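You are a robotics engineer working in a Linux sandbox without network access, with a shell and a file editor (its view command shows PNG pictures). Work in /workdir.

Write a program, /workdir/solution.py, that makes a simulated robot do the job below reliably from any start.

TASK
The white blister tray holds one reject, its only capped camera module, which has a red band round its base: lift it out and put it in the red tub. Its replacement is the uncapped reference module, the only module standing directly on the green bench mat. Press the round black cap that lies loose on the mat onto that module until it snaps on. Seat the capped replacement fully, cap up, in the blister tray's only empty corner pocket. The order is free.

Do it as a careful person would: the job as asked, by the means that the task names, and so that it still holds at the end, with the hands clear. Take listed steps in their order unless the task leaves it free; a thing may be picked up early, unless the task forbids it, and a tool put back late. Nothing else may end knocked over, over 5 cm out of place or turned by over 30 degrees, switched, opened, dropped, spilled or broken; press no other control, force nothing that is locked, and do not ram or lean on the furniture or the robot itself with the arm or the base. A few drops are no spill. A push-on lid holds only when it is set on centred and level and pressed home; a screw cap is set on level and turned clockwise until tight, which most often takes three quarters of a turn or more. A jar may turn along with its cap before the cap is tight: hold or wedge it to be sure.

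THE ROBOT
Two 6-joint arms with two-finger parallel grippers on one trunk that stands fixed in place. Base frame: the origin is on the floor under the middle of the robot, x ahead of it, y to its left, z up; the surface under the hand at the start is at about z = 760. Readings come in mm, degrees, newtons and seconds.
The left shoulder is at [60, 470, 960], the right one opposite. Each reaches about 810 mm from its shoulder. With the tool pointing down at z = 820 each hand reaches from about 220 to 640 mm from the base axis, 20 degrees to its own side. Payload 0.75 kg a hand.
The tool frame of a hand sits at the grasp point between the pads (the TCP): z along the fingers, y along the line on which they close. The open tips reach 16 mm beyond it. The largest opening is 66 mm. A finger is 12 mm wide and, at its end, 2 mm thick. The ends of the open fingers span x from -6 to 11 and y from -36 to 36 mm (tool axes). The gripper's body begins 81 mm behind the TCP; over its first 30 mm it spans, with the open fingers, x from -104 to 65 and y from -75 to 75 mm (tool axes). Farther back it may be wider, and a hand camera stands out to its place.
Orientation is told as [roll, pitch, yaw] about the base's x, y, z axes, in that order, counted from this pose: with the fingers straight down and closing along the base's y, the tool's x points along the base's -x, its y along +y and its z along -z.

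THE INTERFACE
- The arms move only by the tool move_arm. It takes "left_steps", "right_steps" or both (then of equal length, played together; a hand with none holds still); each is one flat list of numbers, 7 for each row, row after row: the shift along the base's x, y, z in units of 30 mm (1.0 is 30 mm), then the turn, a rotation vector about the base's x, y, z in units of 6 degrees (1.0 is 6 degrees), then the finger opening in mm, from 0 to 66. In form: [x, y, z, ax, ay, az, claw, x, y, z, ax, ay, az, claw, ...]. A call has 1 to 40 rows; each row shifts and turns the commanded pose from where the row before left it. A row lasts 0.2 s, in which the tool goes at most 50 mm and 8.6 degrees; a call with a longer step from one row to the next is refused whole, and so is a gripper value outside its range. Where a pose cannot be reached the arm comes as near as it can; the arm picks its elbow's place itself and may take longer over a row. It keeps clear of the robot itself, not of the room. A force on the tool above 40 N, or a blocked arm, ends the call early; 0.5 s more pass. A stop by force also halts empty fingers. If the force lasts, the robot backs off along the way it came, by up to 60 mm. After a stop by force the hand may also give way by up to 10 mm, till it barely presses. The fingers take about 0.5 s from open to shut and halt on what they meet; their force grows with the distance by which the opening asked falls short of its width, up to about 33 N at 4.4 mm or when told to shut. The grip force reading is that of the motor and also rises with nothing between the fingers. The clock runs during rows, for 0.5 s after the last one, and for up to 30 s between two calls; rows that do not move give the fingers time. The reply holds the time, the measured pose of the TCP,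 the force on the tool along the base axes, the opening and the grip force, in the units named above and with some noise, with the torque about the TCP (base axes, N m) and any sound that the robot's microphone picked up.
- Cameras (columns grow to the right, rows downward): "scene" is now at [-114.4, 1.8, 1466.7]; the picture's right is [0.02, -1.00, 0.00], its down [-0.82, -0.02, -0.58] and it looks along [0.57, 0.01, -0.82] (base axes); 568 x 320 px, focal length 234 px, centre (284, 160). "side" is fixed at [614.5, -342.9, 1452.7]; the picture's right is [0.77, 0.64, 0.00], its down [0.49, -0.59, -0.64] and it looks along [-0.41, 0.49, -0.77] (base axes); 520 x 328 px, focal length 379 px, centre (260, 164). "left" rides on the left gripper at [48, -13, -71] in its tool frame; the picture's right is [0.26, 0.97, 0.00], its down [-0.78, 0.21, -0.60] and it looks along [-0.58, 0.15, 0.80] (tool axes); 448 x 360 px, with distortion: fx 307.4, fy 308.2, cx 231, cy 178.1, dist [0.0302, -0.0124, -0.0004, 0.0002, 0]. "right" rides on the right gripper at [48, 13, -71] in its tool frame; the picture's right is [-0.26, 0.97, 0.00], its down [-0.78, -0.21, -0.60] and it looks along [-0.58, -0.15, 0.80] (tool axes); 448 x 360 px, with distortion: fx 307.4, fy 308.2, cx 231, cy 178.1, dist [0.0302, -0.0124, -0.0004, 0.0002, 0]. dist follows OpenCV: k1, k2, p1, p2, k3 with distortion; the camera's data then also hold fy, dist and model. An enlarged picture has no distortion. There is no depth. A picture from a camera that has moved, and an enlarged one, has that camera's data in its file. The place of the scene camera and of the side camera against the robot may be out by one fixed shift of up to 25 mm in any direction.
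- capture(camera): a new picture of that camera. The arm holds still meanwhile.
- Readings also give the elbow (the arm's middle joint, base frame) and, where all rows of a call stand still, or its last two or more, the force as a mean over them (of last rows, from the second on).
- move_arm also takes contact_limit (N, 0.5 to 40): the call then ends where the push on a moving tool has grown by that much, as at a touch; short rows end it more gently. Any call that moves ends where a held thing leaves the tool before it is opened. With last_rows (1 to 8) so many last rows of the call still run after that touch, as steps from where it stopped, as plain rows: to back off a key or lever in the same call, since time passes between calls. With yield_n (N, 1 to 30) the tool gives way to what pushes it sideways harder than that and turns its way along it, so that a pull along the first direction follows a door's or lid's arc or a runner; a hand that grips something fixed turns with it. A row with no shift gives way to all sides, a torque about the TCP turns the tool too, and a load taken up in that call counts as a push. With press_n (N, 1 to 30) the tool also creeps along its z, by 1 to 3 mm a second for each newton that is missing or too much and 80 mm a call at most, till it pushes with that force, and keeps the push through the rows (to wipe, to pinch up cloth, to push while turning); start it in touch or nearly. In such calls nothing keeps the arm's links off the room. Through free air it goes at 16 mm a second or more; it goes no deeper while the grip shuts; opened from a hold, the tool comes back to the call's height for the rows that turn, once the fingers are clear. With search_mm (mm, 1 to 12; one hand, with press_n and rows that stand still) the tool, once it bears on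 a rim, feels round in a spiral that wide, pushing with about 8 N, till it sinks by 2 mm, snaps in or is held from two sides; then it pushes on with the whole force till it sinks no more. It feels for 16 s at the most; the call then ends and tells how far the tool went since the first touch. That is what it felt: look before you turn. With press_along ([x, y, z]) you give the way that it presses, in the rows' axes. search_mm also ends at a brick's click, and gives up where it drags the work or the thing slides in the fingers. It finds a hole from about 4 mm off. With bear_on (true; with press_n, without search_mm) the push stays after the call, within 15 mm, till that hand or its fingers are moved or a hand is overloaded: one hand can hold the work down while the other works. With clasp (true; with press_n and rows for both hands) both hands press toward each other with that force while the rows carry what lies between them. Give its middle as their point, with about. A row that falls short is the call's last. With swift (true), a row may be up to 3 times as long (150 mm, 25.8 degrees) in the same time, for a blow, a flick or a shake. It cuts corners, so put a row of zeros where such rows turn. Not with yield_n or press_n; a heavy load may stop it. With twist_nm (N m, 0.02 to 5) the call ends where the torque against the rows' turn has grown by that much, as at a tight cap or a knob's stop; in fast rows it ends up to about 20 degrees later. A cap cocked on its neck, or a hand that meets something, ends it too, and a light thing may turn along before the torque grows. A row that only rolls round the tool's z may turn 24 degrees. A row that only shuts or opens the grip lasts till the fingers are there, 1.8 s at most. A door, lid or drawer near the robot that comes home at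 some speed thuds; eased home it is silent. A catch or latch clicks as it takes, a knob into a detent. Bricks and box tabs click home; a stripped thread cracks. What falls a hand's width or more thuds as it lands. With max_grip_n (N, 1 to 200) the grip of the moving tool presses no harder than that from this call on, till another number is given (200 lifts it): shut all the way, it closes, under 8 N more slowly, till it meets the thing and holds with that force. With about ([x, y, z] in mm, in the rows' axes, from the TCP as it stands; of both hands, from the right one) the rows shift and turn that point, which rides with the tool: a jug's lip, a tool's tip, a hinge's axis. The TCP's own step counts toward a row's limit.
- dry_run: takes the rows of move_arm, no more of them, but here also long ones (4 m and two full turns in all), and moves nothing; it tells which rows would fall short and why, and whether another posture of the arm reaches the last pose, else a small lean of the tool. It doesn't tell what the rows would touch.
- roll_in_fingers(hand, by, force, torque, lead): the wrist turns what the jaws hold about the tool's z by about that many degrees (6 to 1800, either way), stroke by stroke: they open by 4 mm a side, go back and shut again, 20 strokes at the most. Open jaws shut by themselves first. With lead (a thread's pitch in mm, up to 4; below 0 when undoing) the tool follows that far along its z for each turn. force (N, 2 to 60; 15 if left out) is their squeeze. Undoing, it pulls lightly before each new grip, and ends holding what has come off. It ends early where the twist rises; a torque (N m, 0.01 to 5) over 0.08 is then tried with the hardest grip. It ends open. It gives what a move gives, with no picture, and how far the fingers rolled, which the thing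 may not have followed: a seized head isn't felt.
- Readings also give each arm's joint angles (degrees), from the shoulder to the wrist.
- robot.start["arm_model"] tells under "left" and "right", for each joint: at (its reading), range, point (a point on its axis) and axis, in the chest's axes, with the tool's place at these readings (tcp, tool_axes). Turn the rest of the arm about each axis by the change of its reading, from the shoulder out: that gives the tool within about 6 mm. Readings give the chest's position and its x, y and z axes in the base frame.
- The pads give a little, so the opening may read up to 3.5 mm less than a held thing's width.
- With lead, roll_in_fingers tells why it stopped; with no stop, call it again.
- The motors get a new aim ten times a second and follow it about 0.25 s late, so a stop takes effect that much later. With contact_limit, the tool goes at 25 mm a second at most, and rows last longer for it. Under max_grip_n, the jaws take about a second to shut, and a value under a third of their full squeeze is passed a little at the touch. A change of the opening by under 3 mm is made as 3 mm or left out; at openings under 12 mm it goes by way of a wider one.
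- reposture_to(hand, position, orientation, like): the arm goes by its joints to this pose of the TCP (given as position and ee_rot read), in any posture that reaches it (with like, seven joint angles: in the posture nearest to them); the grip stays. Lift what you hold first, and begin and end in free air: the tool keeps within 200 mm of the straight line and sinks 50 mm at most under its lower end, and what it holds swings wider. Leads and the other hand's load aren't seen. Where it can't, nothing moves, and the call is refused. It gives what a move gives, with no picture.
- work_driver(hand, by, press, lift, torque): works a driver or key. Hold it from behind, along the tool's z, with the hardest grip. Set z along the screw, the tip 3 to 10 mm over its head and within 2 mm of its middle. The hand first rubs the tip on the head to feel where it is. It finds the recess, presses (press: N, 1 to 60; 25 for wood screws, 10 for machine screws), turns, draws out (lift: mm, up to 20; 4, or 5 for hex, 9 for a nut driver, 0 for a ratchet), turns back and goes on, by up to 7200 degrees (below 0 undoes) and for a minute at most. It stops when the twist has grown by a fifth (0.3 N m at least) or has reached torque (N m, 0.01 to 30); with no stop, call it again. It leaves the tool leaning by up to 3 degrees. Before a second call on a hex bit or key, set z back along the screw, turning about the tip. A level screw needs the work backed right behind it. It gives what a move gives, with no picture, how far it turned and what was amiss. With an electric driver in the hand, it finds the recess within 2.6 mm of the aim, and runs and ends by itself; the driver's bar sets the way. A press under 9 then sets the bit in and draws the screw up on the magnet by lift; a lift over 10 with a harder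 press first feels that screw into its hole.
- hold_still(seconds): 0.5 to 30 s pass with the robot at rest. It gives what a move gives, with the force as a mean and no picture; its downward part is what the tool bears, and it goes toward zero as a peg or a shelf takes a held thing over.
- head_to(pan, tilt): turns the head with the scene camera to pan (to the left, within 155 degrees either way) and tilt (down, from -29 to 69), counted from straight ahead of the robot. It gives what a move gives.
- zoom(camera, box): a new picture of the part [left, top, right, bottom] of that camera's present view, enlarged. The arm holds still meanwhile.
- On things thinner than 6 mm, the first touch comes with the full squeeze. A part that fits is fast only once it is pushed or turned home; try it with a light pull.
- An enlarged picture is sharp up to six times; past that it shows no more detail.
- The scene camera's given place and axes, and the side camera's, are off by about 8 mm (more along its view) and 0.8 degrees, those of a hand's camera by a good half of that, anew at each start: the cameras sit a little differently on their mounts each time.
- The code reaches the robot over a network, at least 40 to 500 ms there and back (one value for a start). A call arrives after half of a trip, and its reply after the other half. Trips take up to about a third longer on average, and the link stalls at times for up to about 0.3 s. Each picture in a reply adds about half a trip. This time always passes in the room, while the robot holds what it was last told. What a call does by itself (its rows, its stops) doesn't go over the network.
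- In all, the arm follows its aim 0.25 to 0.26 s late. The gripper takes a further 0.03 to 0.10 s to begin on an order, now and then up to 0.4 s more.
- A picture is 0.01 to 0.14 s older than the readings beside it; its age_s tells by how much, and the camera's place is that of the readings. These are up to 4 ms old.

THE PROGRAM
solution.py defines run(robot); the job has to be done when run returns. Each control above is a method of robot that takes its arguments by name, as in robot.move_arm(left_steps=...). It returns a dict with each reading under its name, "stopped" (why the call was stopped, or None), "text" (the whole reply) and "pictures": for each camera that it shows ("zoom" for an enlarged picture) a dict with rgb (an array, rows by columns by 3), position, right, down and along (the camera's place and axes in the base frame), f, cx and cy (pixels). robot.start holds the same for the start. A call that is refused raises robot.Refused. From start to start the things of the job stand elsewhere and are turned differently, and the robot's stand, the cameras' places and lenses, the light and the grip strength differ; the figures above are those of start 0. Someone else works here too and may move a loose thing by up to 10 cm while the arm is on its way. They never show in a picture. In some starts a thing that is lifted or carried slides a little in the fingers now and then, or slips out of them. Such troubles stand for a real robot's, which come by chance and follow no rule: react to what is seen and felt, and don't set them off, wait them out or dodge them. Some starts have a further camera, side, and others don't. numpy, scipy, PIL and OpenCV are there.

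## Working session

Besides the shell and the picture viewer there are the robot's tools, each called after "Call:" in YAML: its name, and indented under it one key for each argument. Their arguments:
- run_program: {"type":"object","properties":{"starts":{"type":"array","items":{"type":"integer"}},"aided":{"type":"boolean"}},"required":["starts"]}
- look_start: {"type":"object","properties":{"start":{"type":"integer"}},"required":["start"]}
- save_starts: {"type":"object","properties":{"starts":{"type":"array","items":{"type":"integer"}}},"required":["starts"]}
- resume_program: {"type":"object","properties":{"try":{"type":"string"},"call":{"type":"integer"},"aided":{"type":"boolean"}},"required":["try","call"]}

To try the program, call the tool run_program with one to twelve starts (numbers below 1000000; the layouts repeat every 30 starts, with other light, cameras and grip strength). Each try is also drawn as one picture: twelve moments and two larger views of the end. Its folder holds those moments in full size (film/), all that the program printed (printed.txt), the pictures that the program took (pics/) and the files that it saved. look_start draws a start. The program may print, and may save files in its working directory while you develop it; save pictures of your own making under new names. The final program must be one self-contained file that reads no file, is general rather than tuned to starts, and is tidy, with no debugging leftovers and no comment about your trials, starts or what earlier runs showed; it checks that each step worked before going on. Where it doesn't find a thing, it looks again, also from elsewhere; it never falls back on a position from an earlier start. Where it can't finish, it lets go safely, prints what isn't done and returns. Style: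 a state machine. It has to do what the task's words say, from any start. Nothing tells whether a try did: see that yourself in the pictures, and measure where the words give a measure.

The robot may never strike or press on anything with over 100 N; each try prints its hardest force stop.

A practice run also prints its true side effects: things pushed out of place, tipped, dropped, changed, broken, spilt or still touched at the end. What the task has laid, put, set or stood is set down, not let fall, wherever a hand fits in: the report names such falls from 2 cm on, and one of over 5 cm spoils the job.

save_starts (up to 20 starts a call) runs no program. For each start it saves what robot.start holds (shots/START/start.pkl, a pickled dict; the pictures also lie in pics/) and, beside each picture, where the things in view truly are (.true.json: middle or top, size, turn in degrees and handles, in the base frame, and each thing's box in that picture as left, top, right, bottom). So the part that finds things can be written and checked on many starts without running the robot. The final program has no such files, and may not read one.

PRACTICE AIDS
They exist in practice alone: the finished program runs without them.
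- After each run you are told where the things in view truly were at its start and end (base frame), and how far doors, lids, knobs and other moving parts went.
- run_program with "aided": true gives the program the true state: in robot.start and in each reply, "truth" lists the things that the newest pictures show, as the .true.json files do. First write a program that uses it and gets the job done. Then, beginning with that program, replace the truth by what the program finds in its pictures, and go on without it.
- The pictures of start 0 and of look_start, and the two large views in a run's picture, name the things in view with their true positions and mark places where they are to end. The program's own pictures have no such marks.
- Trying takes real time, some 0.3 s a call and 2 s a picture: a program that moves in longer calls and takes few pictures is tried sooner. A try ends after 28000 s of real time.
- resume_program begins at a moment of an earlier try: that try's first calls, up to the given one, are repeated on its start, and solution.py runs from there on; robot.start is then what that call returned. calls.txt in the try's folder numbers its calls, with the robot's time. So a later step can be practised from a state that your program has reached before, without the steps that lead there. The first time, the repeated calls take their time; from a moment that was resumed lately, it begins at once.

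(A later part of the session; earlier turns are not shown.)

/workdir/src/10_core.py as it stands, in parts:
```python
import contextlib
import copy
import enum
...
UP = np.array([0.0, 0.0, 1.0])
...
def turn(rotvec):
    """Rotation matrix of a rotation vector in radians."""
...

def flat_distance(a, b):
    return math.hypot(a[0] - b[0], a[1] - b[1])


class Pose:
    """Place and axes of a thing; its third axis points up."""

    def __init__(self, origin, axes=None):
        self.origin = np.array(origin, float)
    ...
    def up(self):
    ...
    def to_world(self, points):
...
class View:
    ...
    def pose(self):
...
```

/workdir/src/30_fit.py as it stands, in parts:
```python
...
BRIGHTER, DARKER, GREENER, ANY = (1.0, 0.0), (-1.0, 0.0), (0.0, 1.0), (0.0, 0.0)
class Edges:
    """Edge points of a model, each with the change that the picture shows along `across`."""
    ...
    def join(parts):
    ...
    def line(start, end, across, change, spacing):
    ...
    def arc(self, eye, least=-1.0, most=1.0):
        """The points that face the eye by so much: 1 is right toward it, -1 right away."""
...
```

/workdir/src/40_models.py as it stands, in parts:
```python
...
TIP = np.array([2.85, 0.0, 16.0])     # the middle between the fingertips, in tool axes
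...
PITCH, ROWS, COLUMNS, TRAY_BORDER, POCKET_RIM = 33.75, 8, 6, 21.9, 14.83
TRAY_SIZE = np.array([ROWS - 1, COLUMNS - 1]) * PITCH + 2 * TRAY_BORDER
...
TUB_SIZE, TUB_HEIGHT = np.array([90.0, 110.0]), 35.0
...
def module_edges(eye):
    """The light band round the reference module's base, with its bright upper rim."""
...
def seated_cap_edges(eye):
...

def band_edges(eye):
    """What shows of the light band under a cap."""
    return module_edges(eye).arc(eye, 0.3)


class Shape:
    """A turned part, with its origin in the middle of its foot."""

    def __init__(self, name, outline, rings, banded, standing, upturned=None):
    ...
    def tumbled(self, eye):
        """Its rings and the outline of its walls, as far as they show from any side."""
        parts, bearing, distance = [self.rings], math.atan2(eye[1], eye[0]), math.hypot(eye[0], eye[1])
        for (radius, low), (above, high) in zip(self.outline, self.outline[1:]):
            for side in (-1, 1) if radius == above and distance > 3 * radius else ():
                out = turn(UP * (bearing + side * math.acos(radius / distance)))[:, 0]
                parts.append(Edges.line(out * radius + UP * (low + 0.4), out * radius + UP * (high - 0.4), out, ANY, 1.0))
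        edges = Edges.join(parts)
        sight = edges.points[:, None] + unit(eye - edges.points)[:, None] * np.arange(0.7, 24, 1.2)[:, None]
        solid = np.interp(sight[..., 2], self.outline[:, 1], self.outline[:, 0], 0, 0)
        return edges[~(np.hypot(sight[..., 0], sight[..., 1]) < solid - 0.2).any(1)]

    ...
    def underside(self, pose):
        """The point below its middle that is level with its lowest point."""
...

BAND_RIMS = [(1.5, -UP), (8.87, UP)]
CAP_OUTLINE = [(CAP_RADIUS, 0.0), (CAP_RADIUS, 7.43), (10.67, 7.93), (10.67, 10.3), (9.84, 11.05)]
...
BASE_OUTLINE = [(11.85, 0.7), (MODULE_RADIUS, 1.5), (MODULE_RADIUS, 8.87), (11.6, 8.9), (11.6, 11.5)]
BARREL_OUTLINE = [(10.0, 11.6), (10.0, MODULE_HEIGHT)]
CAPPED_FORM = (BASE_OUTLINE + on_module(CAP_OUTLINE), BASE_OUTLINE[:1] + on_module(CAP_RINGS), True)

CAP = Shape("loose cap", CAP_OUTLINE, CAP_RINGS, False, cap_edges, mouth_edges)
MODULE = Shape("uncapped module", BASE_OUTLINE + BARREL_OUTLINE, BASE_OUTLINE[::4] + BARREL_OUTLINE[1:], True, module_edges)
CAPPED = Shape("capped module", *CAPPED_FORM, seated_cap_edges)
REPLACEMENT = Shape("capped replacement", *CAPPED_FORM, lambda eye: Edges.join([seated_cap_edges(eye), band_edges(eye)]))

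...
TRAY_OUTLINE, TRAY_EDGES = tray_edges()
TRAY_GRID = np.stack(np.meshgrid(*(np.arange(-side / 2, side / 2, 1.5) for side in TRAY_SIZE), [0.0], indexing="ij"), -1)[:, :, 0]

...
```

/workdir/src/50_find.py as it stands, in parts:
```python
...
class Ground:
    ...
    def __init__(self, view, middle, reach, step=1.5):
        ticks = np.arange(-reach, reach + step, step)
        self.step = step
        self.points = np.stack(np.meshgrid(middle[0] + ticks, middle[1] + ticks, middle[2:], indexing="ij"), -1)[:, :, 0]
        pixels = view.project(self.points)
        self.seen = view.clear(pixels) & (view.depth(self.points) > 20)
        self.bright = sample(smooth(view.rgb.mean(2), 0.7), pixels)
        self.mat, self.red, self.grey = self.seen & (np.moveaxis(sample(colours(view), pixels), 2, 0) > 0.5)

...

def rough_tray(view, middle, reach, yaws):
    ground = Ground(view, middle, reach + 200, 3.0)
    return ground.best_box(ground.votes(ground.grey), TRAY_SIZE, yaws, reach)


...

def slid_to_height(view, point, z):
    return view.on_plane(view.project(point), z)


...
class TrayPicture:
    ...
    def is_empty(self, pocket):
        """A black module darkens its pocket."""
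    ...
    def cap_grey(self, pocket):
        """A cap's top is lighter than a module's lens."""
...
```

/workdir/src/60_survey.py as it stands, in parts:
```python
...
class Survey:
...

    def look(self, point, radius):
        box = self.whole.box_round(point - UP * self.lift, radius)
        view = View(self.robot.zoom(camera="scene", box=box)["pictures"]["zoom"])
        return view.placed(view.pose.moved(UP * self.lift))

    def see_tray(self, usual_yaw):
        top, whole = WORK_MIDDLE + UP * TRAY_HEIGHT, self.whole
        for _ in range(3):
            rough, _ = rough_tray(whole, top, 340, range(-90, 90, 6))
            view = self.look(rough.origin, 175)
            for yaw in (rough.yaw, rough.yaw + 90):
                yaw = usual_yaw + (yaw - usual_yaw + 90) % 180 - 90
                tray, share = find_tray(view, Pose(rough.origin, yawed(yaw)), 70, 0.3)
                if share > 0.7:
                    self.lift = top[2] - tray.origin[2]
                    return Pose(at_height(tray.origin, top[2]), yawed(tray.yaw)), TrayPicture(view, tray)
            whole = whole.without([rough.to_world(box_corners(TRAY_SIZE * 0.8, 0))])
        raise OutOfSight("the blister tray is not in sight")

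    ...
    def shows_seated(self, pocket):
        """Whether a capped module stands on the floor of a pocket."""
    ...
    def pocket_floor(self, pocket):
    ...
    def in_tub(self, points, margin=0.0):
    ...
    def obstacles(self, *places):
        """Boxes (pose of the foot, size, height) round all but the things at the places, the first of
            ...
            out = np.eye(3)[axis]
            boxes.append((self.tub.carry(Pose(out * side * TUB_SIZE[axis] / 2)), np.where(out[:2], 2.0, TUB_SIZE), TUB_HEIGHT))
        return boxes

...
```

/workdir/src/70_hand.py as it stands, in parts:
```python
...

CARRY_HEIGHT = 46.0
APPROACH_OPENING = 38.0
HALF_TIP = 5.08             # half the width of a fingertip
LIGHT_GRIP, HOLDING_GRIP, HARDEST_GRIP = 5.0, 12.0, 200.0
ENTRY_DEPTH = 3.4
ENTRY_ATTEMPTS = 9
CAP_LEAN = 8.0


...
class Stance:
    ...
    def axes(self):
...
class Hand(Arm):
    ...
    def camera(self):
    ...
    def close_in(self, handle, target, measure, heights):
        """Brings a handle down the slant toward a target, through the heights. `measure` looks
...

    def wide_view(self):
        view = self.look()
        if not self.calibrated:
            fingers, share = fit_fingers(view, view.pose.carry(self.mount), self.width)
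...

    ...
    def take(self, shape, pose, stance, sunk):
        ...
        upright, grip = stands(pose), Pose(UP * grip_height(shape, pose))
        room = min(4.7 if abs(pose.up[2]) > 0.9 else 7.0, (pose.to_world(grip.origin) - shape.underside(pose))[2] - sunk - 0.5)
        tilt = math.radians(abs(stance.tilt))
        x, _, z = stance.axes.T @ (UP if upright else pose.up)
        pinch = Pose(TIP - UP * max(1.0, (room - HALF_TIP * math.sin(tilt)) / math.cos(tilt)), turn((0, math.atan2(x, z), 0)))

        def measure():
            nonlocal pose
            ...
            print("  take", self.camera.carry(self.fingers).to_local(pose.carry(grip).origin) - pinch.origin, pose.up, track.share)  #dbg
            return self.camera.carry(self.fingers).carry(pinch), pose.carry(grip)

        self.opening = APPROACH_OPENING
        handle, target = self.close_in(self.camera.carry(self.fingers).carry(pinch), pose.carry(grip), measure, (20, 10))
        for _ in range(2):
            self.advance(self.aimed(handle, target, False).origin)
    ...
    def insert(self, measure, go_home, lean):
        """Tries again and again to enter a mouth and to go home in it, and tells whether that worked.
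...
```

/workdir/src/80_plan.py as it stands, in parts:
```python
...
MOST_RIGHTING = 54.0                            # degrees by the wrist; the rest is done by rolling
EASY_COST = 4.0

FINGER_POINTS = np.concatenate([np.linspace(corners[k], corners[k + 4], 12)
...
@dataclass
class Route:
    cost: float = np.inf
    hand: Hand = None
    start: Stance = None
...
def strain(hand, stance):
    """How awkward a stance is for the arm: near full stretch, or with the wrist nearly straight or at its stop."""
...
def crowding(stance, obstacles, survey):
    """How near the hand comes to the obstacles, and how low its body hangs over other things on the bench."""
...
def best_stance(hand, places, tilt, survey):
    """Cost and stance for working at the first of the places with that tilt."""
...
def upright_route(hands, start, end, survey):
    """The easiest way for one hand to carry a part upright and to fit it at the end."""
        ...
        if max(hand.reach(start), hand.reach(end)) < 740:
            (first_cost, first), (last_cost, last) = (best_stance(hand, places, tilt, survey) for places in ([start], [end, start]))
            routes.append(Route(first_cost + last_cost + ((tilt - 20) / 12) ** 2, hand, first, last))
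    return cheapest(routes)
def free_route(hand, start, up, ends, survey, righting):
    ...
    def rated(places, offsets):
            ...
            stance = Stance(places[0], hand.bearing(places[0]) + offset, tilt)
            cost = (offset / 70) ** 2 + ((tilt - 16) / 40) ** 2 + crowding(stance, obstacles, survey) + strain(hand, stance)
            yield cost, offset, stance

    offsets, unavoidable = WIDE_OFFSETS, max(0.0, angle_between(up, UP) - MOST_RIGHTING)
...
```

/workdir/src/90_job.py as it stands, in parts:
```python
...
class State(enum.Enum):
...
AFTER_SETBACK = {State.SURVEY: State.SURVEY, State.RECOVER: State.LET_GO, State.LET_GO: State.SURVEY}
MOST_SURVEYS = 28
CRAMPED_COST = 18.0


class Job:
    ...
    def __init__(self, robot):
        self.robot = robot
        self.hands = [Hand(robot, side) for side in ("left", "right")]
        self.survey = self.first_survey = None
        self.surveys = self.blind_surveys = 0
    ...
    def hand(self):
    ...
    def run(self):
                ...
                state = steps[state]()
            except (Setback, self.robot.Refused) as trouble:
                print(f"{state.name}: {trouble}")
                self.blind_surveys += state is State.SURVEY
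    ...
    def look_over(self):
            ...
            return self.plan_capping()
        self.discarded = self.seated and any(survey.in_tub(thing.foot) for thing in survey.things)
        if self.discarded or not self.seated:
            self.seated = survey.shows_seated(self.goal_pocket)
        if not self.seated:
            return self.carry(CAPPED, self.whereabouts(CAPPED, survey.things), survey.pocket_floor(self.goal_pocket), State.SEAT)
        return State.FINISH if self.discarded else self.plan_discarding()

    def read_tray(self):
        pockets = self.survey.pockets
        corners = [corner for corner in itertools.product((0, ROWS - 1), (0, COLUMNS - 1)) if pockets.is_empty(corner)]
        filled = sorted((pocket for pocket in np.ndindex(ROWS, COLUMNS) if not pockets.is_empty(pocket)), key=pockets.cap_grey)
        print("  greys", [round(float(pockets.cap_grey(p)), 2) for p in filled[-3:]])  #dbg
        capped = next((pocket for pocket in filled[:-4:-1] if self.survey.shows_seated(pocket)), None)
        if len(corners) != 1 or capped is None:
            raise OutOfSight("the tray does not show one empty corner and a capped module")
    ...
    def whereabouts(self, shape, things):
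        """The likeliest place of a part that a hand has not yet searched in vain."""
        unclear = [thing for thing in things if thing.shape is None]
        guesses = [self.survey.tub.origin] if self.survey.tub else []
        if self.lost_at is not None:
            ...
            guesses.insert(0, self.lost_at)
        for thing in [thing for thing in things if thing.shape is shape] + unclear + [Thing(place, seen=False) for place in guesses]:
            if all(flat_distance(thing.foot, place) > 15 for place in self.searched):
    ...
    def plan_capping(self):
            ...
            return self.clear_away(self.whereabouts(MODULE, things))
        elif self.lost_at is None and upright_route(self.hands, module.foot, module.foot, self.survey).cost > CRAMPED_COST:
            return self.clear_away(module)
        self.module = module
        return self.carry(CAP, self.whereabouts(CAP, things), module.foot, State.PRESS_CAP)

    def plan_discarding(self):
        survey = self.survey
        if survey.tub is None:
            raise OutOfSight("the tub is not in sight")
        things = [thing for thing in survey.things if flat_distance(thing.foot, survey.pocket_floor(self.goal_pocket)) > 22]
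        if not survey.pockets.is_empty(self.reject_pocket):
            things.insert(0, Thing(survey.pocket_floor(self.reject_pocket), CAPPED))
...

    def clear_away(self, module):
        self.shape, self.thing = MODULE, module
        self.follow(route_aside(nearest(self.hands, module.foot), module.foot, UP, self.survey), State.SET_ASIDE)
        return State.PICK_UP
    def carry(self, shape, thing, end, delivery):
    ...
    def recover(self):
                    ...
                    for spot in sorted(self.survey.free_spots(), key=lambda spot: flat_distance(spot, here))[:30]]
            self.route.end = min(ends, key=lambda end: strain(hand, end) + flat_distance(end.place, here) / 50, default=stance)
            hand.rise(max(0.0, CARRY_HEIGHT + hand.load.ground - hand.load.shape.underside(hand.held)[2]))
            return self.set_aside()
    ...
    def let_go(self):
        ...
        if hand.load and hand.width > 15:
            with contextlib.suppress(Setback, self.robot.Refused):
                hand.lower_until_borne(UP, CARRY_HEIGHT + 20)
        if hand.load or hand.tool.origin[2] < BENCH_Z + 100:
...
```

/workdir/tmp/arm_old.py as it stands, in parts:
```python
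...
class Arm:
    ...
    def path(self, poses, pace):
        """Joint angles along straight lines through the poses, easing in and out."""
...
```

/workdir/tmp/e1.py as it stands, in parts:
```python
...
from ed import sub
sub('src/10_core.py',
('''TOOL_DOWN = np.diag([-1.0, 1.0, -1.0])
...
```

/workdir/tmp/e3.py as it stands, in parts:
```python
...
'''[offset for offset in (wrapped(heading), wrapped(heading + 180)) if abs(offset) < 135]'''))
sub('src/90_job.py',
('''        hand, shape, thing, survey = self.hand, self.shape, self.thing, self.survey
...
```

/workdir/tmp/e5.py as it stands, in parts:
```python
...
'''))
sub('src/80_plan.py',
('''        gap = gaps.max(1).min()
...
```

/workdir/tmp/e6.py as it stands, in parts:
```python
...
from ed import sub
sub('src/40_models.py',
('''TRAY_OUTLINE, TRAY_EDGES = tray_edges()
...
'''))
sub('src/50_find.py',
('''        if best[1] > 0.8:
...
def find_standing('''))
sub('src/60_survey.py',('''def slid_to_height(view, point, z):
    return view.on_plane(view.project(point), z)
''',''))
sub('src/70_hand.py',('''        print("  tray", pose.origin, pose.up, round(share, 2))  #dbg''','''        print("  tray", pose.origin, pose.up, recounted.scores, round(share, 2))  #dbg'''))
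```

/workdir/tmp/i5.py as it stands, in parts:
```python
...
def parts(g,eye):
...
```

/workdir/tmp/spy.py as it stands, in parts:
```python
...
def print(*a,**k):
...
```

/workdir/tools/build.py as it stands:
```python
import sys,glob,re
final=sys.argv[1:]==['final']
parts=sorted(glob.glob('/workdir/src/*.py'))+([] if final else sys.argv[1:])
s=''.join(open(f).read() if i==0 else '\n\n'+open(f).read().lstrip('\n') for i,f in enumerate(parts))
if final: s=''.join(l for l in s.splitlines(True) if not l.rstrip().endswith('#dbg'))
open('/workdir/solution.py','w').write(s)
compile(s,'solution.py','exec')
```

```bash
cd /workdir; python3 - <<'E'
import sys;sys.path.insert(0,'tools');from ed import sub
sub('src/10_core.py',('''import contextlib
''','''"""Caps the reference module, seats it in the blister tray and puts the reject in the red tub.

The job is a state machine (class Job, at the end). The head camera surveys the bench before each
carry, which also checks the carry before. The fine work is steered by the camera on the hand: edge
models of the fingers, the parts and the tray are fitted to its pictures, so that the errors of the
arm's readings drop out. After any setback the hand sets down what it holds and the job is looked
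over again.
"""

import contextlib
'''),('''def flat_distance(a, b):
    return math.hypot(a[0] - b[0], a[1] - b[1])
''','''def flat_distance(a, b):
    return math.hypot(a[0] - b[0], a[1] - b[1])


def level_grid(xs, ys, z):
    """Points of a level grid, as an array of rows by columns by 3."""
    return np.stack(np.meshgrid(xs, ys, [z], indexing="ij"), -1)[:, :, 0]
'''))
sub('src/40_models.py',('''                parts.append(Edges.line(out * radius + UP * (low + 0.4), out * radius + UP * (high - 0.4), out, ANY, 1.0))
''','''                start, end = (out * radius + UP * z for z in (low + 0.4, high - 0.4))
                parts.append(Edges.line(start, end, out, ANY, 1.0))
'''),('''def band_edges(eye):
    """What shows of the light band under a cap."""
    return module_edges(eye).arc(eye, 0.3)
''','''def band_edges(eye):
    """What shows of the light band under a cap."""
    return module_edges(eye).arc(eye, 0.3)


def replacement_edges(eye):
    return Edges.join([seated_cap_edges(eye), band_edges(eye)])
'''),('''BAND_RIMS = [''','''# Profiles, as pairs of radius and height
BAND_RIMS = ['''),
('''# Profiles, as pairs of radius and height
BAND_RIMS = [(1.5, -UP), (8.87, UP)]
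''','''BAND_RIMS = [(1.5, -UP), (8.87, UP)]    # their heights, and the ways that lead off the band

# Outlines and sharp rings, as pairs of radius and height
'''),
('''CAPPED_FORM = (''','''MODULE_RINGS = [BASE_OUTLINE[0], BASE_OUTLINE[-1], BARREL_OUTLINE[-1]]
CAPPED_FORM = ('''),
('''BASE_OUTLINE + BARREL_OUTLINE, BASE_OUTLINE[::4] + BARREL_OUTLINE[1:], True, module_edges)''','''BASE_OUTLINE + BARREL_OUTLINE, MODULE_RINGS, True, module_edges)'''),
('''*CAPPED_FORM, lambda eye: Edges.join([seated_cap_edges(eye), band_edges(eye)]))''','''*CAPPED_FORM, replacement_edges)'''),
('''np.stack(np.meshgrid(*(np.arange(-side / 2, side / 2, 1.5) for side in TRAY_SIZE), [0.0], indexing="ij"), -1)[:, :, 0]''','''level_grid(*(np.arange(-side / 2, side / 2, 1.5) for side in TRAY_SIZE), 0.0)'''))
sub('src/50_find.py',('''np.stack(np.meshgrid(middle[0] + ticks, middle[1] + ticks, middle[2:], indexing="ij"), -1)[:, :, 0]''','''level_grid(middle[0] + ticks, middle[1] + ticks, middle[2])'''),
('''def rough_tray(view, middle, reach, yaws):
''','''def rough_tray(view, middle, reach, yaws):
    """The greyest patch of the tray's size, and its score."""
'''),
('''def slid_to_height(view, point, z):
''','''def slid_to_height(view, point, z):
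    """The point on the same line of sight that is at the height z."""
'''))
sub('src/60_survey.py',('''            boxes.append((self.tub.carry(Pose(out * side * TUB_SIZE[axis] / 2)), np.where(out[:2], 2.0, TUB_SIZE), TUB_HEIGHT))
''','''            wall = self.tub.carry(Pose(out * side * TUB_SIZE[axis] / 2))
            boxes.append((wall, np.where(out[:2], 2.0, TUB_SIZE), TUB_HEIGHT))
'''),('''    def look(self, point, radius):
''','''    def look(self, point, radius):
        """An enlarged picture round a point."""
'''),('''    def see_tray(self, usual_yaw):
''','''    def see_tray(self, usual_yaw):
        """The tray's top and its picture. Its size also tells how high the camera truly is."""
'''))
sub('src/70_hand.py',('''        room = min(4.7 if abs(pose.up[2]) > 0.9 else 7.0, (pose.to_world(grip.origin) - shape.underside(pose))[2] - sunk - 0.5)
        tilt = math.radians(abs(stance.tilt))
        x, _, z = stance.axes.T @ (UP if upright else pose.up)
        pinch = Pose(TIP - UP * max(1.0, (room - HALF_TIP * math.sin(tilt)) / math.cos(tilt)), turn((0, math.atan2(x, z), 0)))
''','''        room = (pose.to_world(grip.origin) - shape.underside(pose))[2] - sunk - 0.5
        room, tilt = min(room, 4.7 if abs(pose.up[2]) > 0.9 else 7.0), math.radians(abs(stance.tilt))
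        overlap = max(1.0, (room - HALF_TIP * math.sin(tilt)) / math.cos(tilt))
        x, _, z = stance.axes.T @ (UP if upright else pose.up)
        pinch = Pose(TIP - UP * overlap, turn((0, math.atan2(x, z), 0)))

        def poses():
            return self.camera.carry(self.fingers).carry(pinch), pose.carry(grip)
'''),('''            return self.camera.carry(self.fingers).carry(pinch), pose.carry(grip)

        self.opening = APPROACH_OPENING
        handle, target = self.close_in(self.camera.carry(self.fingers).carry(pinch), pose.carry(grip), measure, (20, 10))
''','''            return poses()

        self.opening = APPROACH_OPENING
        handle, target = self.close_in(*poses(), measure, (20, 10))
'''),('''    def wide_view(self):
''','''    def wide_view(self):
        """A whole picture from the hand. The first good one also tells where the fingers truly are."""
'''),('''CARRY_HEIGHT = 46.0
APPROACH_OPENING = 38.0
''','''CARRY_HEIGHT = 46.0         # of a load's underside above the mat
APPROACH_OPENING = 38.0
'''),('''ENTRY_DEPTH = 3.4
ENTRY_ATTEMPTS = 9
CAP_LEAN = 8.0
''','''ENTRY_DEPTH = 3.4           # of the first, gentle step into a mouth
ENTRY_ATTEMPTS = 9
CAP_LEAN = 8.0              # degrees, as the cap goes over the module's barrel
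'''))
sub('src/80_plan.py',('''            (first_cost, first), (last_cost, last) = (best_stance(hand, places, tilt, survey) for places in ([start], [end, start]))
''','''            first_cost, first = best_stance(hand, [start], tilt, survey)
            last_cost, last = best_stance(hand, [end, start], tilt, survey)
'''),('''            cost = (offset / 70) ** 2 + ((tilt - 16) / 40) ** 2 + crowding(stance, obstacles, survey) + strain(hand, stance)
            yield cost, offset, stance
''','''            cost = (offset / 70) ** 2 + ((tilt - 16) / 40) ** 2
            yield cost + crowding(stance, obstacles, survey) + strain(hand, stance), offset, stance
'''),('''EASY_COST = 4.0
''','''EASY_COST, CRAMPED_COST = 4.0, 18.0
'''),('''class Route:
''','''class Route:
    """Which hand carries a part, and how it stands at both ends."""
'''))
sub('src/90_job.py',('''CRAMPED_COST = 18.0
''',''),('''MOST_SURVEYS = 28
''','''MOST_SURVEYS = 28
UNREADABLE = (ValueError, IndexError, cv2.error)    # from a picture that shows nothing of what is fitted to it
'''),('''        self.robot = robot
        self.hands''','''        self.robot = robot
        self.troubles = (Setback, robot.Refused, *UNREADABLE)
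        self.hands'''),('''except (Setback, self.robot.Refused) as trouble:
''','''except self.troubles as trouble:
                if isinstance(trouble, UNREADABLE): print(traceback.format_exc())  #dbg
'''),('''            with contextlib.suppress(Setback, self.robot.Refused):
                hand.lower''','''            with contextlib.suppress(*self.troubles):
                hand.lower'''),('''            with contextlib.suppress(Setback, self.robot.Refused):
                hand.park''','''            with contextlib.suppress(*self.troubles):
                hand.park'''),
('''        self.discarded = self.seated and any(survey.in_tub(thing.foot) for thing in survey.things)
        if self.discarded or not self.seated:
            self.seated = survey.shows_seated(self.goal_pocket)
        if not self.seated:
            return self.carry(CAPPED, self.whereabouts(CAPPED, survey.things), survey.pocket_floor(self.goal_pocket), State.SEAT)
        return State.FINISH if self.discarded else self.plan_discarding()
''','''        self.discarded = (survey.pockets.is_empty(self.reject_pocket) and (self.seated or self.discarded)
                          and any(survey.in_tub(thing.foot) for thing in survey.things))
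        if self.discarded or not self.seated:
            self.seated = survey.shows_seated(self.goal_pocket)
        if not self.seated:
            return self.plan_seating()
        return State.FINISH if self.discarded else self.plan_discarding()
'''),('''    def read_tray(self):
        pockets = self.survey.pockets
''','''    def read_tray(self):
        """Notes the empty corner pocket and the reject's pocket."""
        pockets = self.survey.pockets
'''),('''        filled = sorted((pocket for pocket in np.ndindex(ROWS, COLUMNS) if not pockets.is_empty(pocket)), key=pockets.cap_grey)
        print("  greys", [round(float(pockets.cap_grey(p)), 2) for p in filled[-3:]])  #dbg
        capped = next((pocket for pocket in filled[:-4:-1] if self.survey.shows_seated(pocket)), None)
''','''        filled = [pocket for pocket in np.ndindex(ROWS, COLUMNS) if not pockets.is_empty(pocket)]
        filled.sort(key=pockets.cap_grey, reverse=True)
        print("  greys", [round(float(pockets.cap_grey(p)), 2) for p in filled[:3]])  #dbg
        capped = next((pocket for pocket in filled[:3] if self.survey.shows_seated(pocket)), None)
'''),('''        unclear = [thing for thing in things if thing.shape is None]
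''','''        known = [thing for thing in things if thing.shape is shape]
        unclear = [thing for thing in things if thing.shape is None]
'''),('''[thing for thing in things if thing.shape is shape] + unclear + [''','''known + unclear + ['''),
('''        elif self.lost_at is None and upright_route(self.hands, module.foot, module.foot, self.survey).cost > CRAMPED_COST:
            return self.clear_away(module)
''','''        elif self.lost_at is None and self.is_cramped(module.foot):
            return self.clear_away(module)
'''),('''    def plan_discarding(self):
''','''    def is_cramped(self, place):
        return upright_route(self.hands, place, place, self.survey).cost > CRAMPED_COST

    def plan_seating(self):
        survey = self.survey
        things = [thing for thing in survey.things if not (self.discarded and survey.in_tub(thing.foot))]
        return self.carry(CAPPED, self.whereabouts(CAPPED, things), survey.pocket_floor(self.goal_pocket), State.SEAT)

    def plan_discarding(self):
'''),('''        things = [thing for thing in survey.things if flat_distance(thing.foot, survey.pocket_floor(self.goal_pocket)) > 22]
''','''        replacement = survey.pocket_floor(self.goal_pocket)
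        things = [thing for thing in survey.things if flat_distance(thing.foot, replacement) > 22]
'''),('''    def clear_away(self, module):
''','''    def clear_away(self, module):
        """Plans to stand the uncapped module on open ground, where it can be capped."""
'''),('''            self.route.end = min(ends, key=lambda end: strain(hand, end) + flat_distance(end.place, here) / 50, default=stance)
''','''            ends.sort(key=lambda end: strain(hand, end) + flat_distance(end.place, here) / 50)
            self.route.end = ends[0] if ends else stance
'''))
E
sed -n '/def look_over/,/def clear_away/p' src/90_job.py
```

```text
    def look_over(self):
        self.surveys += 1
        if self.surveys > MOST_SURVEYS:
            return State.FINISH
        for hand in self.hands:
            hand.park()
        aim = HEAD_AIMS[self.blind_surveys % len(HEAD_AIMS)]
        self.survey = survey = Survey(self.robot, aim, [CAPPED] if self.snapped else [CAP, MODULE], self.first_survey)
        if self.first_survey is None:
            self.read_tray()
        if not self.snapped:
            return self.plan_capping()
        self.discarded = (survey.pockets.is_empty(self.reject_pocket) and (self.seated or self.discarded)
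                          and any(survey.in_tub(thing.foot) for thing in survey.things))
        if self.discarded or not self.seated:
            self.seated = survey.shows_seated(self.goal_pocket)
        if not self.seated:
            return self.plan_seating()
        return State.FINISH if self.discarded else self.plan_discarding()

    def read_tray(self):
        """Notes the empty corner pocket and the reject's pocket."""
        pockets = self.survey.pockets
        corners = [corner for corner in itertools.product((0, ROWS - 1), (0, COLUMNS - 1)) if pockets.is_empty(corner)]
        filled = [pocket for pocket in np.ndindex(ROWS, COLUMNS) if not pockets.is_empty(pocket)]
        filled.sort(key=pockets.cap_grey, reverse=True)
        print("  greys", [round(float(pockets.cap_grey(p)), 2) for p in filled[:3]])  #dbg
        capped = next((pocket for pocket in filled[:3] if self.survey.shows_seated(pocket)), None)
        if len(corners) != 1 or capped is None:
            raise OutOfSight("the tray does not show one empty corner and a capped module")
        self.first_survey, self.goal_pocket, self.reject_pocket = self.survey, corners[0], capped

    def whereabouts(self, shape, things):
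        """The likeliest place of a part that a hand has not yet searched in vain."""
        known = [thing for thing in things if thing.shape is shape]
        unclear = [thing for thing in things if thing.shape is None]
        guesses = [self.survey.tub.origin] if self.survey.tub else []
        if self.lost_at is not None:
            unclear.sort(key=lambda thing: flat_distance(thing.foot, self.lost_at))
            guesses.insert(0, self.lost_at)
        for thing in known + unclear + [Thing(place, seen=False) for place in guesses]:
            if all(flat_distance(thing.foot, place) > 15 for place in self.searched):
                return thing
        self.searched = []
        raise OutOfSight(f"the {shape.name} is not in sight")

    def plan_capping(self):
        things = self.survey.things
        module = next((thing for thing in things if thing.shape is MODULE), None)
        if module is None and self.lost_at is not None and self.module:
            module = self.module    # the cap may lie on it or in front of it
        elif module is None:
            return self.clear_away(self.whereabouts(MODULE, things))
        elif self.lost_at is None and self.is_cramped(module.foot):
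            return self.clear_away(module)
        self.module = module
        return self.carry(CAP, self.whereabouts(CAP, things), module.foot, State.PRESS_CAP)

    def is_cramped(self, place):
        return upright_route(self.hands, place, place, self.survey).cost > CRAMPED_COST

    def plan_seating(self):
        survey = self.survey
        things = [thing for thing in survey.things if not (self.discarded and survey.in_tub(thing.foot))]
        return self.carry(CAPPED, self.whereabouts(CAPPED, things), survey.pocket_floor(self.goal_pocket), State.SEAT)

    def plan_discarding(self):
        survey = self.survey
        if survey.tub is None:
            raise OutOfSight("the tub is not in sight")
        replacement = survey.pocket_floor(self.goal_pocket)
        things = [thing for thing in survey.things if flat_distance(thing.foot, replacement) > 22]
        if not survey.pockets.is_empty(self.reject_pocket):
            things.insert(0, Thing(survey.pocket_floor(self.reject_pocket), CAPPED))
        return self.carry(CAPPED, self.whereabouts(CAPPED, things), survey.tub.origin, State.DISCARD)

    def clear_away(self, module):
```

```bash
cd /workdir; python3 - <<'E'
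import sys;sys.path.insert(0,'tools');from ed import sub
sub('src/90_job.py',('''if self.survey.tub else []
''','''if self.survey.tub and not self.discarded else []
'''))
E
python3 tools/build.py final; awk 'length>120{print FILENAME": "FNR": "length": "$0}' solution.py; python3 tools/build.py tmp/expQ.py tmp/spy.py
```

```text
(no output)
```

Call:
run_program:
  starts: [60,69,62,65,71,74]
  aided: true

```text
start 60: the program ran to its end; ended at 302 s after 262 calls; force stops 0; side effects: none; picture: runs/031_start60/film.png
truly, at the start (base frame, mm): red-banded reject module middle [432.0, -153.0, 771.0], turned -90.0 degrees; reject tub middle [326.0, 44.0, 777.0], turned -179.0 degrees; reference module middle [406.0, 35.0, 770.0], turned -52.0 degrees; fourth end pocket top [432.0, -86.0, 761.0], turned 90.0 degrees; round cap middle [470.0, 130.0, 766.0], turned -90.0 degrees; round cap middle [432.0, -153.0, 778.0], turned -90.0 degrees; camera module middle [432.0, -220.0, 771.0], turned 90.0 degrees; camera module middle [431.0, -255.0, 771.0], turned 89.0 degrees; camera module middle [466.0, -221.0, 771.0], turned 88.0 degrees; camera module middle [466.0, -254.0, 771.0], turned 85.0 degrees; camera module middle [500.0, -154.0, 771.0], turned 88.0 degrees; camera module middle [499.0, -187.0, 771.0], turned 98.0 degrees; camera module middle [500.0, -120.0, 771.0], turned 90.0 degrees; camera module middle [500.0, -221.0, 771.0], turned 93.0 degrees; camera module middle [499.0, -86.0, 771.0], turned 91.0 degrees; camera module middle [500.0, -255.0, 771.0], turned 97.0 degrees
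truly, at the end (base frame, mm): red-banded reject module middle [347.0, -58.0, 774.0], turned -82.0 degrees; reject tub middle [348.0, -53.0, 777.0], turned 177.0 degrees; reference module middle [435.0, -82.0, 771.0], turned -58.0 degrees; fourth end pocket top [434.0, -84.0, 761.0], turned 90.0 degrees; camera module middle [432.0, -253.0, 771.0], turned 88.0 degrees; camera module middle [432.0, -218.0, 771.0], turned 90.0 degrees; camera module middle [466.0, -253.0, 771.0], turned 85.0 degrees; camera module middle [467.0, -219.0, 771.0], turned 87.0 degrees; camera module middle [500.0, -253.0, 771.0], turned 96.0 degrees; camera module middle [500.0, -219.0, 771.0], turned 93.0 degrees; camera module middle [534.0, -253.0, 771.0], turned 85.0 degrees; camera module middle [500.0, -185.0, 771.0], turned 98.0 degrees; camera module middle [534.0, -220.0, 771.0], turned 89.0 degrees; round cap middle [347.0, -58.0, 781.0], turned -82.0 degrees; camera module middle [501.0, -152.0, 771.0], turned 88.0 degrees; camera module middle [567.0, -253.0, 771.0], turned 90.0 degrees

start 69: the program ran to its end; ended at 378 s after 266 calls; force stops 0; side effects: none; picture: runs/031_start69/film.png
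truly, at the start (base frame, mm): red-banded reject module middle [382.0, -203.0, 771.0], turned -90.0 degrees; reject tub middle [316.0, 27.0, 777.0], turned -125.0 degrees; reference module middle [319.0, -100.0, 770.0], turned -128.0 degrees; fourth end pocket top [382.0, -136.0, 761.0], turned 90.0 degrees; round cap middle [420.0, 80.0, 766.0], turned -90.0 degrees; round cap middle [382.0, -203.0, 778.0], turned -90.0 degrees; camera module middle [382.0, -270.0, 771.0], turned 90.0 degrees; camera module middle [381.0, -304.0, 771.0], turned 89.0 degrees; camera module middle [416.0, -271.0, 771.0], turned 88.0 degrees; camera module middle [416.0, -304.0, 771.0], turned 85.0 degrees; camera module middle [450.0, -271.0, 771.0], turned 93.0 degrees; camera module middle [449.0, -237.0, 771.0], turned 98.0 degrees; camera module middle [450.0, -305.0, 771.0], turned 97.0 degrees; camera module middle [450.0, -204.0, 771.0], turned 88.0 degrees; camera module middle [484.0, -271.0, 771.0], turned 90.0 degrees; camera module middle [483.0, -237.0, 771.0], turned 98.0 degrees
truly, at the end (base frame, mm): red-banded reject module middle [321.0, 28.0, 774.0], turned -75.0 degrees; reject tub middle [316.0, 27.0, 777.0], turned -125.0 degrees; reference module middle [385.0, -132.0, 771.0], turned -141.0 degrees; fourth end pocket top [384.0, -134.0, 761.0], turned 90.0 degrees; camera module middle [382.0, -302.0, 771.0], turned 88.0 degrees; camera module middle [382.0, -268.0, 771.0], turned 90.0 degrees; camera module middle [416.0, -302.0, 771.0], turned 85.0 degrees; camera module middle [417.0, -269.0, 771.0], turned 87.0 degrees; camera module middle [450.0, -303.0, 771.0], turned 96.0 degrees; camera module middle [450.0, -269.0, 771.0], turned 93.0 degrees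; camera module middle [484.0, -303.0, 771.0], turned 85.0 degrees; camera module middle [450.0, -235.0, 771.0], turned 98.0 degrees; camera module middle [484.0, -269.0, 771.0], turned 89.0 degrees; camera module middle [451.0, -202.0, 771.0], turned 88.0 degrees; round cap middle [385.0, -132.0, 778.0], turned -93.0 degrees; camera module middle [484.0, -235.0, 771.0], turned 97.0 degrees

start 62: the program ran to its end; ended at 584 s after 387 calls; force stops 0; side effects: none; picture: runs/031_start62/film.png
truly, at the start (base frame, mm): red-banded reject module middle [482.0, -203.0, 771.0], turned -90.0 degrees; reject tub middle [369.0, -6.0, 777.0], turned 95.0 degrees; reference module middle [496.0, 7.0, 770.0], turned 145.0 degrees; fourth end pocket top [482.0, -136.0, 761.0], turned 90.0 degrees; round cap middle [520.0, 80.0, 766.0], turned -90.0 degrees; round cap middle [482.0, -203.0, 778.0], turned -90.0 degrees; camera module middle [482.0, -270.0, 771.0], turned 90.0 degrees; camera module middle [549.0, -136.0, 771.0], turned 91.0 degrees; camera module middle [481.0, -305.0, 771.0], turned 89.0 degrees; camera module middle [516.0, -271.0, 771.0], turned 88.0 degrees; camera module middle [550.0, -170.0, 771.0], turned 90.0 degrees; camera module middle [583.0, -136.0, 771.0], turned 89.0 degrees; camera module middle [550.0, -204.0, 771.0], turned 88.0 degrees; camera module middle [516.0, -304.0, 771.0], turned 85.0 degrees; camera module middle [549.0, -237.0, 771.0], turned 98.0 degrees; camera module middle [550.0, -271.0, 771.0], turned 93.0 degrees
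truly, at the end (base frame, mm): red-banded reject module middle [371.0, -8.0, 774.0], turned -60.0 degrees; reject tub middle [369.0, -6.0, 777.0], turned 95.0 degrees; reference module middle [484.0, -134.0, 771.0], turned -164.0 degrees; fourth end pocket top [483.0, -135.0, 761.0], turned 90.0 degrees; camera module middle [482.0, -304.0, 771.0], turned 89.0 degrees; camera module middle [482.0, -269.0, 771.0], turned 90.0 degrees; camera module middle [516.0, -304.0, 771.0], turned 85.0 degrees; camera module middle [516.0, -270.0, 771.0], turned 88.0 degrees; camera module middle [550.0, -304.0, 771.0], turned 97.0 degrees; camera module middle [550.0, -270.0, 771.0], turned 93.0 degrees; camera module middle [550.0, -236.0, 771.0], turned 98.0 degrees; round cap middle [484.0, -134.0, 778.0], turned 42.0 degrees; camera module middle [584.0, -304.0, 771.0], turned 86.0 degrees; camera module middle [550.0, -203.0, 771.0], turned 88.0 degrees; camera module middle [584.0, -270.0, 771.0], turned 89.0 degrees; camera module middle [583.0, -236.0, 771.0], turned 97.0 degrees

start 65: the program ran to its end; ended at 291 s after 229 calls; force stops 0; side effects: none; picture: runs/031_start65/film.png
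truly, at the start (base frame, mm): red-banded reject module middle [432.0, -153.0, 771.0], turned -90.0 degrees; reject tub middle [335.0, 30.0, 777.0], turned -59.0 degrees; reference module middle [463.0, -7.0, 770.0], turned -32.0 degrees; fourth end pocket top [432.0, -86.0, 761.0], turned 90.0 degrees; round cap middle [470.0, 130.0, 766.0], turned -90.0 degrees; round cap middle [432.0, -153.0, 778.0], turned -90.0 degrees; camera module middle [499.0, -86.0, 771.0], turned 91.0 degrees; camera module middle [432.0, -220.0, 771.0], turned 90.0 degrees; camera module middle [533.0, -86.0, 771.0], turned 89.0 degrees; camera module middle [431.0, -255.0, 771.0], turned 89.0 degrees; camera module middle [500.0, -120.0, 771.0], turned 90.0 degrees; camera module middle [466.0, -221.0, 771.0], turned 88.0 degrees; camera module middle [466.0, -254.0, 771.0], turned 85.0 degrees; camera module middle [500.0, -154.0, 771.0], turned 88.0 degrees; camera module middle [499.0, -187.0, 771.0], turned 98.0 degrees; camera module middle [534.0, -119.0, 771.0], turned 90.0 degrees
truly, at the end (base frame, mm): red-banded reject module middle [336.0, 25.0, 774.0], turned -125.0 degrees; reject tub middle [335.0, 30.0, 777.0], turned -59.0 degrees; reference module middle [435.0, -82.0, 771.0], turned -46.0 degrees; fourth end pocket top [434.0, -84.0, 761.0], turned 90.0 degrees; camera module middle [432.0, -252.0, 771.0], turned 88.0 degrees; camera module middle [432.0, -218.0, 771.0], turned 89.0 degrees; camera module middle [466.0, -252.0, 771.0], turned 85.0 degrees; camera module middle [467.0, -219.0, 771.0], turned 87.0 degrees; camera module middle [500.0, -253.0, 771.0], turned 96.0 degrees; camera module middle [500.0, -219.0, 771.0], turned 93.0 degrees; camera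 module middle [534.0, -253.0, 771.0], turned 85.0 degrees; camera module middle [500.0, -185.0, 771.0], turned 98.0 degrees; camera module middle [534.0, -219.0, 771.0], turned 89.0 degrees; camera module middle [501.0, -152.0, 771.0], turned 88.0 degrees; round cap middle [435.0, -82.0, 778.0], turned -103.0 degrees; camera module middle [567.0, -253.0, 771.0], turned 90.0 degrees

start 71: the program ran to its end; ended at 1046 s after 647 calls; force stops 0; side effects: none; picture: runs/031_start71/film.png
truly, at the start (base frame, mm): red-banded reject module middle [382.0, -103.0, 771.0], turned -90.0 degrees; reject tub middle [368.0, 49.0, 777.0], turned 84.0 degrees; reference module middle [297.0, 163.0, 770.0], turned 65.0 degrees; fourth end pocket top [382.0, -36.0, 761.0], turned 90.0 degrees; round cap middle [382.0, -103.0, 778.0], turned -90.0 degrees; camera module middle [382.0, -170.0, 771.0], turned 90.0 degrees; camera module middle [416.0, -171.0, 771.0], turned 88.0 degrees; camera module middle [381.0, -205.0, 771.0], turned 89.0 degrees; round cap middle [420.0, 180.0, 766.0], turned -90.0 degrees; camera module middle [450.0, -104.0, 771.0], turned 88.0 degrees; camera module middle [449.0, -137.0, 771.0], turned 98.0 degrees; camera module middle [416.0, -204.0, 771.0], turned 85.0 degrees; camera module middle [450.0, -70.0, 771.0], turned 90.0 degrees; camera module middle [450.0, -171.0, 771.0], turned 93.0 degrees; camera module middle [449.0, -36.0, 771.0], turned 91.0 degrees; camera module middle [450.0, -205.0, 771.0], turned 97.0 degrees
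truly, at the end (base frame, mm): reject tub middle [316.0, 46.0, 777.0], turned 84.0 degrees; reference module middle [485.0, -281.0, 770.0], turned 34.0 degrees; fourth end pocket top [382.0, -36.0, 761.0], turned 90.0 degrees; camera module middle [381.0, -204.0, 771.0], turned 89.0 degrees; camera module middle [416.0, -204.0, 771.0], turned 85.0 degrees; camera module middle [382.0, -170.0, 771.0], turned 90.0 degrees; camera module middle [450.0, -204.0, 771.0], turned 97.0 degrees; camera module middle [416.0, -170.0, 771.0], turned 88.0 degrees; camera module middle [449.0, -171.0, 771.0], turned 93.0 degrees; camera module middle [483.0, -204.0, 771.0], turned 86.0 degrees; round cap middle [382.0, -103.0, 778.0], turned -90.0 degrees; round cap middle [466.0, -157.0, 781.0], turned -170.0 degrees; camera module middle [484.0, -171.0, 771.0], turned 90.0 degrees; camera module middle [449.0, -136.0, 771.0], turned 99.0 degrees; camera module middle [517.0, -204.0, 771.0], turned 91.0 degrees; camera module middle [483.0, -136.0, 771.0], turned 97.0 degrees

start 74: the program ran to its end; ended at 1680 s after 900 calls; force stops 1, the hardest at 40 N; side effects: none; picture: runs/031_start74/film.png
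truly, at the start (base frame, mm): red-banded reject module middle [432.0, -203.0, 771.0], turned -90.0 degrees; reject tub middle [340.0, 25.0, 777.0], turned 97.0 degrees; reference module middle [399.0, 130.0, 770.0], turned 165.0 degrees; fourth end pocket top [432.0, -136.0, 761.0], turned 90.0 degrees; round cap middle [432.0, -203.0, 778.0], turned -90.0 degrees; camera module middle [432.0, -270.0, 771.0], turned 90.0 degrees; round cap middle [470.0, 80.0, 766.0], turned -90.0 degrees; camera module middle [431.0, -304.0, 771.0], turned 89.0 degrees; camera module middle [466.0, -271.0, 771.0], turned 88.0 degrees; camera module middle [500.0, -170.0, 771.0], turned 90.0 degrees; camera module middle [499.0, -136.0, 771.0], turned 91.0 degrees; camera module middle [500.0, -204.0, 771.0], turned 88.0 degrees; camera module middle [499.0, -237.0, 771.0], turned 98.0 degrees; camera module middle [466.0, -304.0, 771.0], turned 85.0 degrees; camera module middle [500.0, -271.0, 771.0], turned 93.0 degrees; camera module middle [534.0, -169.0, 771.0], turned 90.0 degrees
truly, at the end (base frame, mm): red-banded reject module middle [432.0, -203.0, 771.0], turned -90.0 degrees; reject tub middle [376.0, -42.0, 777.0], turned 98.0 degrees; reference module middle [380.0, 104.0, 772.0], turned -26.0 degrees; fourth end pocket top [432.0, -136.0, 761.0], turned 90.0 degrees; camera module middle [431.0, -304.0, 771.0], turned 89.0 degrees; camera module middle [432.0, -270.0, 771.0], turned 90.0 degrees; camera module middle [466.0, -304.0, 771.0], turned 85.0 degrees; camera module middle [466.0, -271.0, 771.0], turned 88.0 degrees; round cap middle [432.0, -203.0, 778.0], turned -90.0 degrees; camera module middle [500.0, -305.0, 771.0], turned 97.0 degrees;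 camera module middle [500.0, -271.0, 771.0], turned 93.0 degrees; camera module middle [499.0, -237.0, 771.0], turned 98.0 degrees; camera module middle [533.0, -304.0, 771.0], turned 86.0 degrees; camera module middle [534.0, -271.0, 771.0], turned 90.0 degrees; camera module middle [500.0, -204.0, 771.0], turned 88.0 degrees; round cap middle [374.0, 92.0, 772.0], turned -12.0 degrees
```

```bash
cd /workdir; python3 tools/story.py 031 22 | cut -c1-260; grep -l Traceback runs/031*/log.txt
```

```text
-- 031_start60 7
 l1.7 PRESS_CAP <PRESS_CAP: INJECTED cap PRESS_CAP at [436 89 829]>
 l1.7 PRESS_CAP snap
 r4.3 SEAT <PICK_UP: INJECTED repl PICK_UP at [405 34 795]>
 r1.6 SEAT
 r1.4 DISCARD <DISCARD: INJECTED reject DISCARD at [350 -54 802]>
 l1.5 DISCARD
 The job is done.
-- 031_start62 14
 l0.2 PRESS_CAP <PRESS_CAP: INJECTED cap PRESS_CAP at [465 24 823]>
 l4.6 SET_ASIDE <PICK_UP: the loose cap is no longer where it was>
 l4.6 SET_ASIDE
 l0.2 PRESS_CAP snap
 r0.3 SEAT <SEAT: INJECTED repl SEAT at [455 -177 838]>
 r1.3 SEAT {rou[432 -165 773]/90 ref[439 -165 773]/90} r9.9 SET_ASIDE <PICK_UP: does not see the capped module>
 r11.6 SEAT {rou[432 -165 773]/90 ref[439 -165 773]/90} <PICK_UP: does not see the capped module>
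 r1.1 SEAT {rou[432 -165 773]/90 ref[439 -165 773]/90} <PICK_UP: does not see the capped module>
 {rou[432 -165 773]/90 ref[439 -165 773]/90} <SURVEY: the capped module is not in sight>
 r1.2 SEAT {rou[432 -165 773]/90 ref[439 -165 773]/90} r9.9 SET_ASIDE <SET_ASIDE: the right arm cannot reach [511 -34 825]> <LET_GO: the right arm cannot reach [511 -34 825]>
 r0.2 SEAT
 r0.9 DISCARD <PICK_UP: INJECTED reject PICK_UP at [484 -203 814]>
 r0.9 DISCARD
 The job is done.
-- 031_start65 7
 l0.5 PRESS_CAP <PICK_UP: INJECTED cap PICK_UP at [470 130 801]>
 l0.5 PRESS_CAP snap
 r0.4 SEAT <SEAT: INJECTED repl SEAT at [412 -129 846]>
 r0.0 SEAT
 r0.8 DISCARD <DISCARD: INJECTED reject DISCARD at [417 -132 836]>
 r0.8 DISCARD {red[432 -151 776]/24} r1.1 DISCARD
 The job is done.
-- 031_start69 7
 l1.8 PRESS_CAP <PRESS_CAP: INJECTED cap PRESS_CAP at [320 -101 805]>
 r0.0 PRESS_CAP snap
 r0.0 SEAT <PICK_UP: INJECTED repl PICK_UP at [318 -99 827]>
 r0.0 SEAT
 r0.7 DISCARD <DISCARD: INJECTED reject DISCARD at [316 -33 835]>
 r0.7 DISCARD
 The job is done.
-- 031_start71 29
 l0.1 PRESS_CAP <PICK_UP: INJECTED cap PICK_UP at [424 186 826]>
 l0.1 PRESS_CAP <PRESS_CAP: the left arm cannot reach [287 180 811]>
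 l0.1 PRESS_CAP snap
 l1.6 SEAT <SEAT: INJECTED repl SEAT at [381 -33 792]> pop
 l1.6 SEAT <PICK_UP: the cap has come off the module>
 r0.0 SET_ASIDE
 l0.0 SET_ASIDE
 r40.0 PRESS_CAP <PICK_UP: the loose cap is no longer where it was>
 l0.0 SET_ASIDE
 r4.5 PRESS_CAP <PRESS_CAP: the held thing left the tool>
 r0.0 PRESS_CAP {rou[466 -157 781]/150} r1.3 SET_ASIDE <PICK_UP: two looks at the loose cap do not agree>
 r0.0 PRESS_CAP {rou[466 -157 781]/150} r3.3 SET_ASIDE <PICK_UP: two looks at the loose cap do not agree>
 r0.6 PRESS_CAP {rou[466 -157 781]/150} <PICK_UP: does not see the loose cap>
 {rou[466 -157 781]/150} <SURVEY: the loose cap is not in sight>
 r0.0 PRESS_CAP {rou[466 -157 781]/150} r1.3 SET_ASIDE <PICK_UP: two looks at the loose cap do not agree>
 r0.0 PRESS_CAP {rou[466 -157 781]/150} r2.4 SET_ASIDE <PICK_UP: does not see the loose cap>
 r0.6 PRESS_CAP {rou[466 -157 781]/150} <PICK_UP: does not see the loose cap>
 {rou[466 -157 781]/150} <SURVEY: the loose cap is not in sight>
 r0.0 PRESS_CAP {rou[466 -157 781]/150} r1.3 SET_ASIDE <PICK_UP: two looks at the loose cap do not agree>
 r0.0 PRESS_CAP {rou[466 -157 781]/150} r2.3 SET_ASIDE <PICK_UP: does not see the loose cap>
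 r0.6 PRESS_CAP {rou[466 -157 781]/150} <PICK_UP: does not see the loose cap>
 {rou[466 -157 781]/150} <SURVEY: the loose cap is not in sight>
-- 031_start74 29
 l0.0 PRESS_CAP <PRESS_CAP: INJECTED cap PRESS_CAP at [382 138 825]>
 l0.0 PRESS_CAP {rou[344 148 766]/180} l1.6 SET_ASIDE
 l0.0 PRESS_CAP {rou[443 243 766]/180} l1.4 SET_ASIDE
 l0.0 PRESS_CAP snap
 r4.5 SEAT <SEAT: INJECTED repl SEAT at [393 -170 843]>
 r0.4 SEAT {rou[371 -142 773]/90 ref[376 -146 773]/90} r16.3 SET_ASIDE
 r1.7 SEAT {rou[520 -38 772]/90 ref[525 -34 772]/90} r16.7 SET_ASIDE
 r3.8 SEAT {rou[379 97 772]/90 ref[383 103 772]/90} r16.9 SET_ASIDE
 r2.2 SEAT {ref[529 -31 772]/90} r17.3 SET_ASIDE
 r3.5 SEAT {rou[378 91 772]/90 ref[381 97 772]/90} r17.1 SET_ASIDE <PICK_UP: the fingers do not get round the capped module>
 r3.5 SEAT {rou[378 91 772]/90 ref[381 97 772]/90} r17.1 SET_ASIDE
 r1.6 SEAT {ref[525 -35 772]/90} r16.7 SET_ASIDE pop
 r3.6 SEAT {rou[380 90 772]/90 ref[384 98 772]/90} r16.4 SET_ASIDE
 r0.6 SEAT {ref[518 -37 772]/90} r15.9 SET_ASIDE
 r4.0 SEAT {rou[380 98 772]/90 ref[384 105 772]/90} r17.2 SET_ASIDE
 r1.0 SEAT {ref[523 -37 772]/90} r16.0 SET_ASIDE
 r4.0 SEAT {rou[378 100 772]/90 ref[383 108 772]/90} r16.8 SET_ASIDE
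 r2.3 SEAT {ref[532 -33 772]/90} r16.6 SET_ASIDE
 r3.7 SEAT {rou[379 94 772]/90 ref[383 101 772]/90} r16.4 SET_ASIDE <SET_ASIDE: the force on the tool passed its limit at 40 N (the readings are>
 r2.2 SEAT {ref[528 -33 772]/90} r16.3 SET_ASIDE
 r3.3 SEAT {rou[374 92 772]/106 ref[380 104 772]/90} <PICK_UP: does not see the capped module>
 r1.0 SEAT {rou[374 92 772]/106 ref[380 104 772]/90} r9.6 SET_ASIDE <PICK_UP: does not see the capped module>
```

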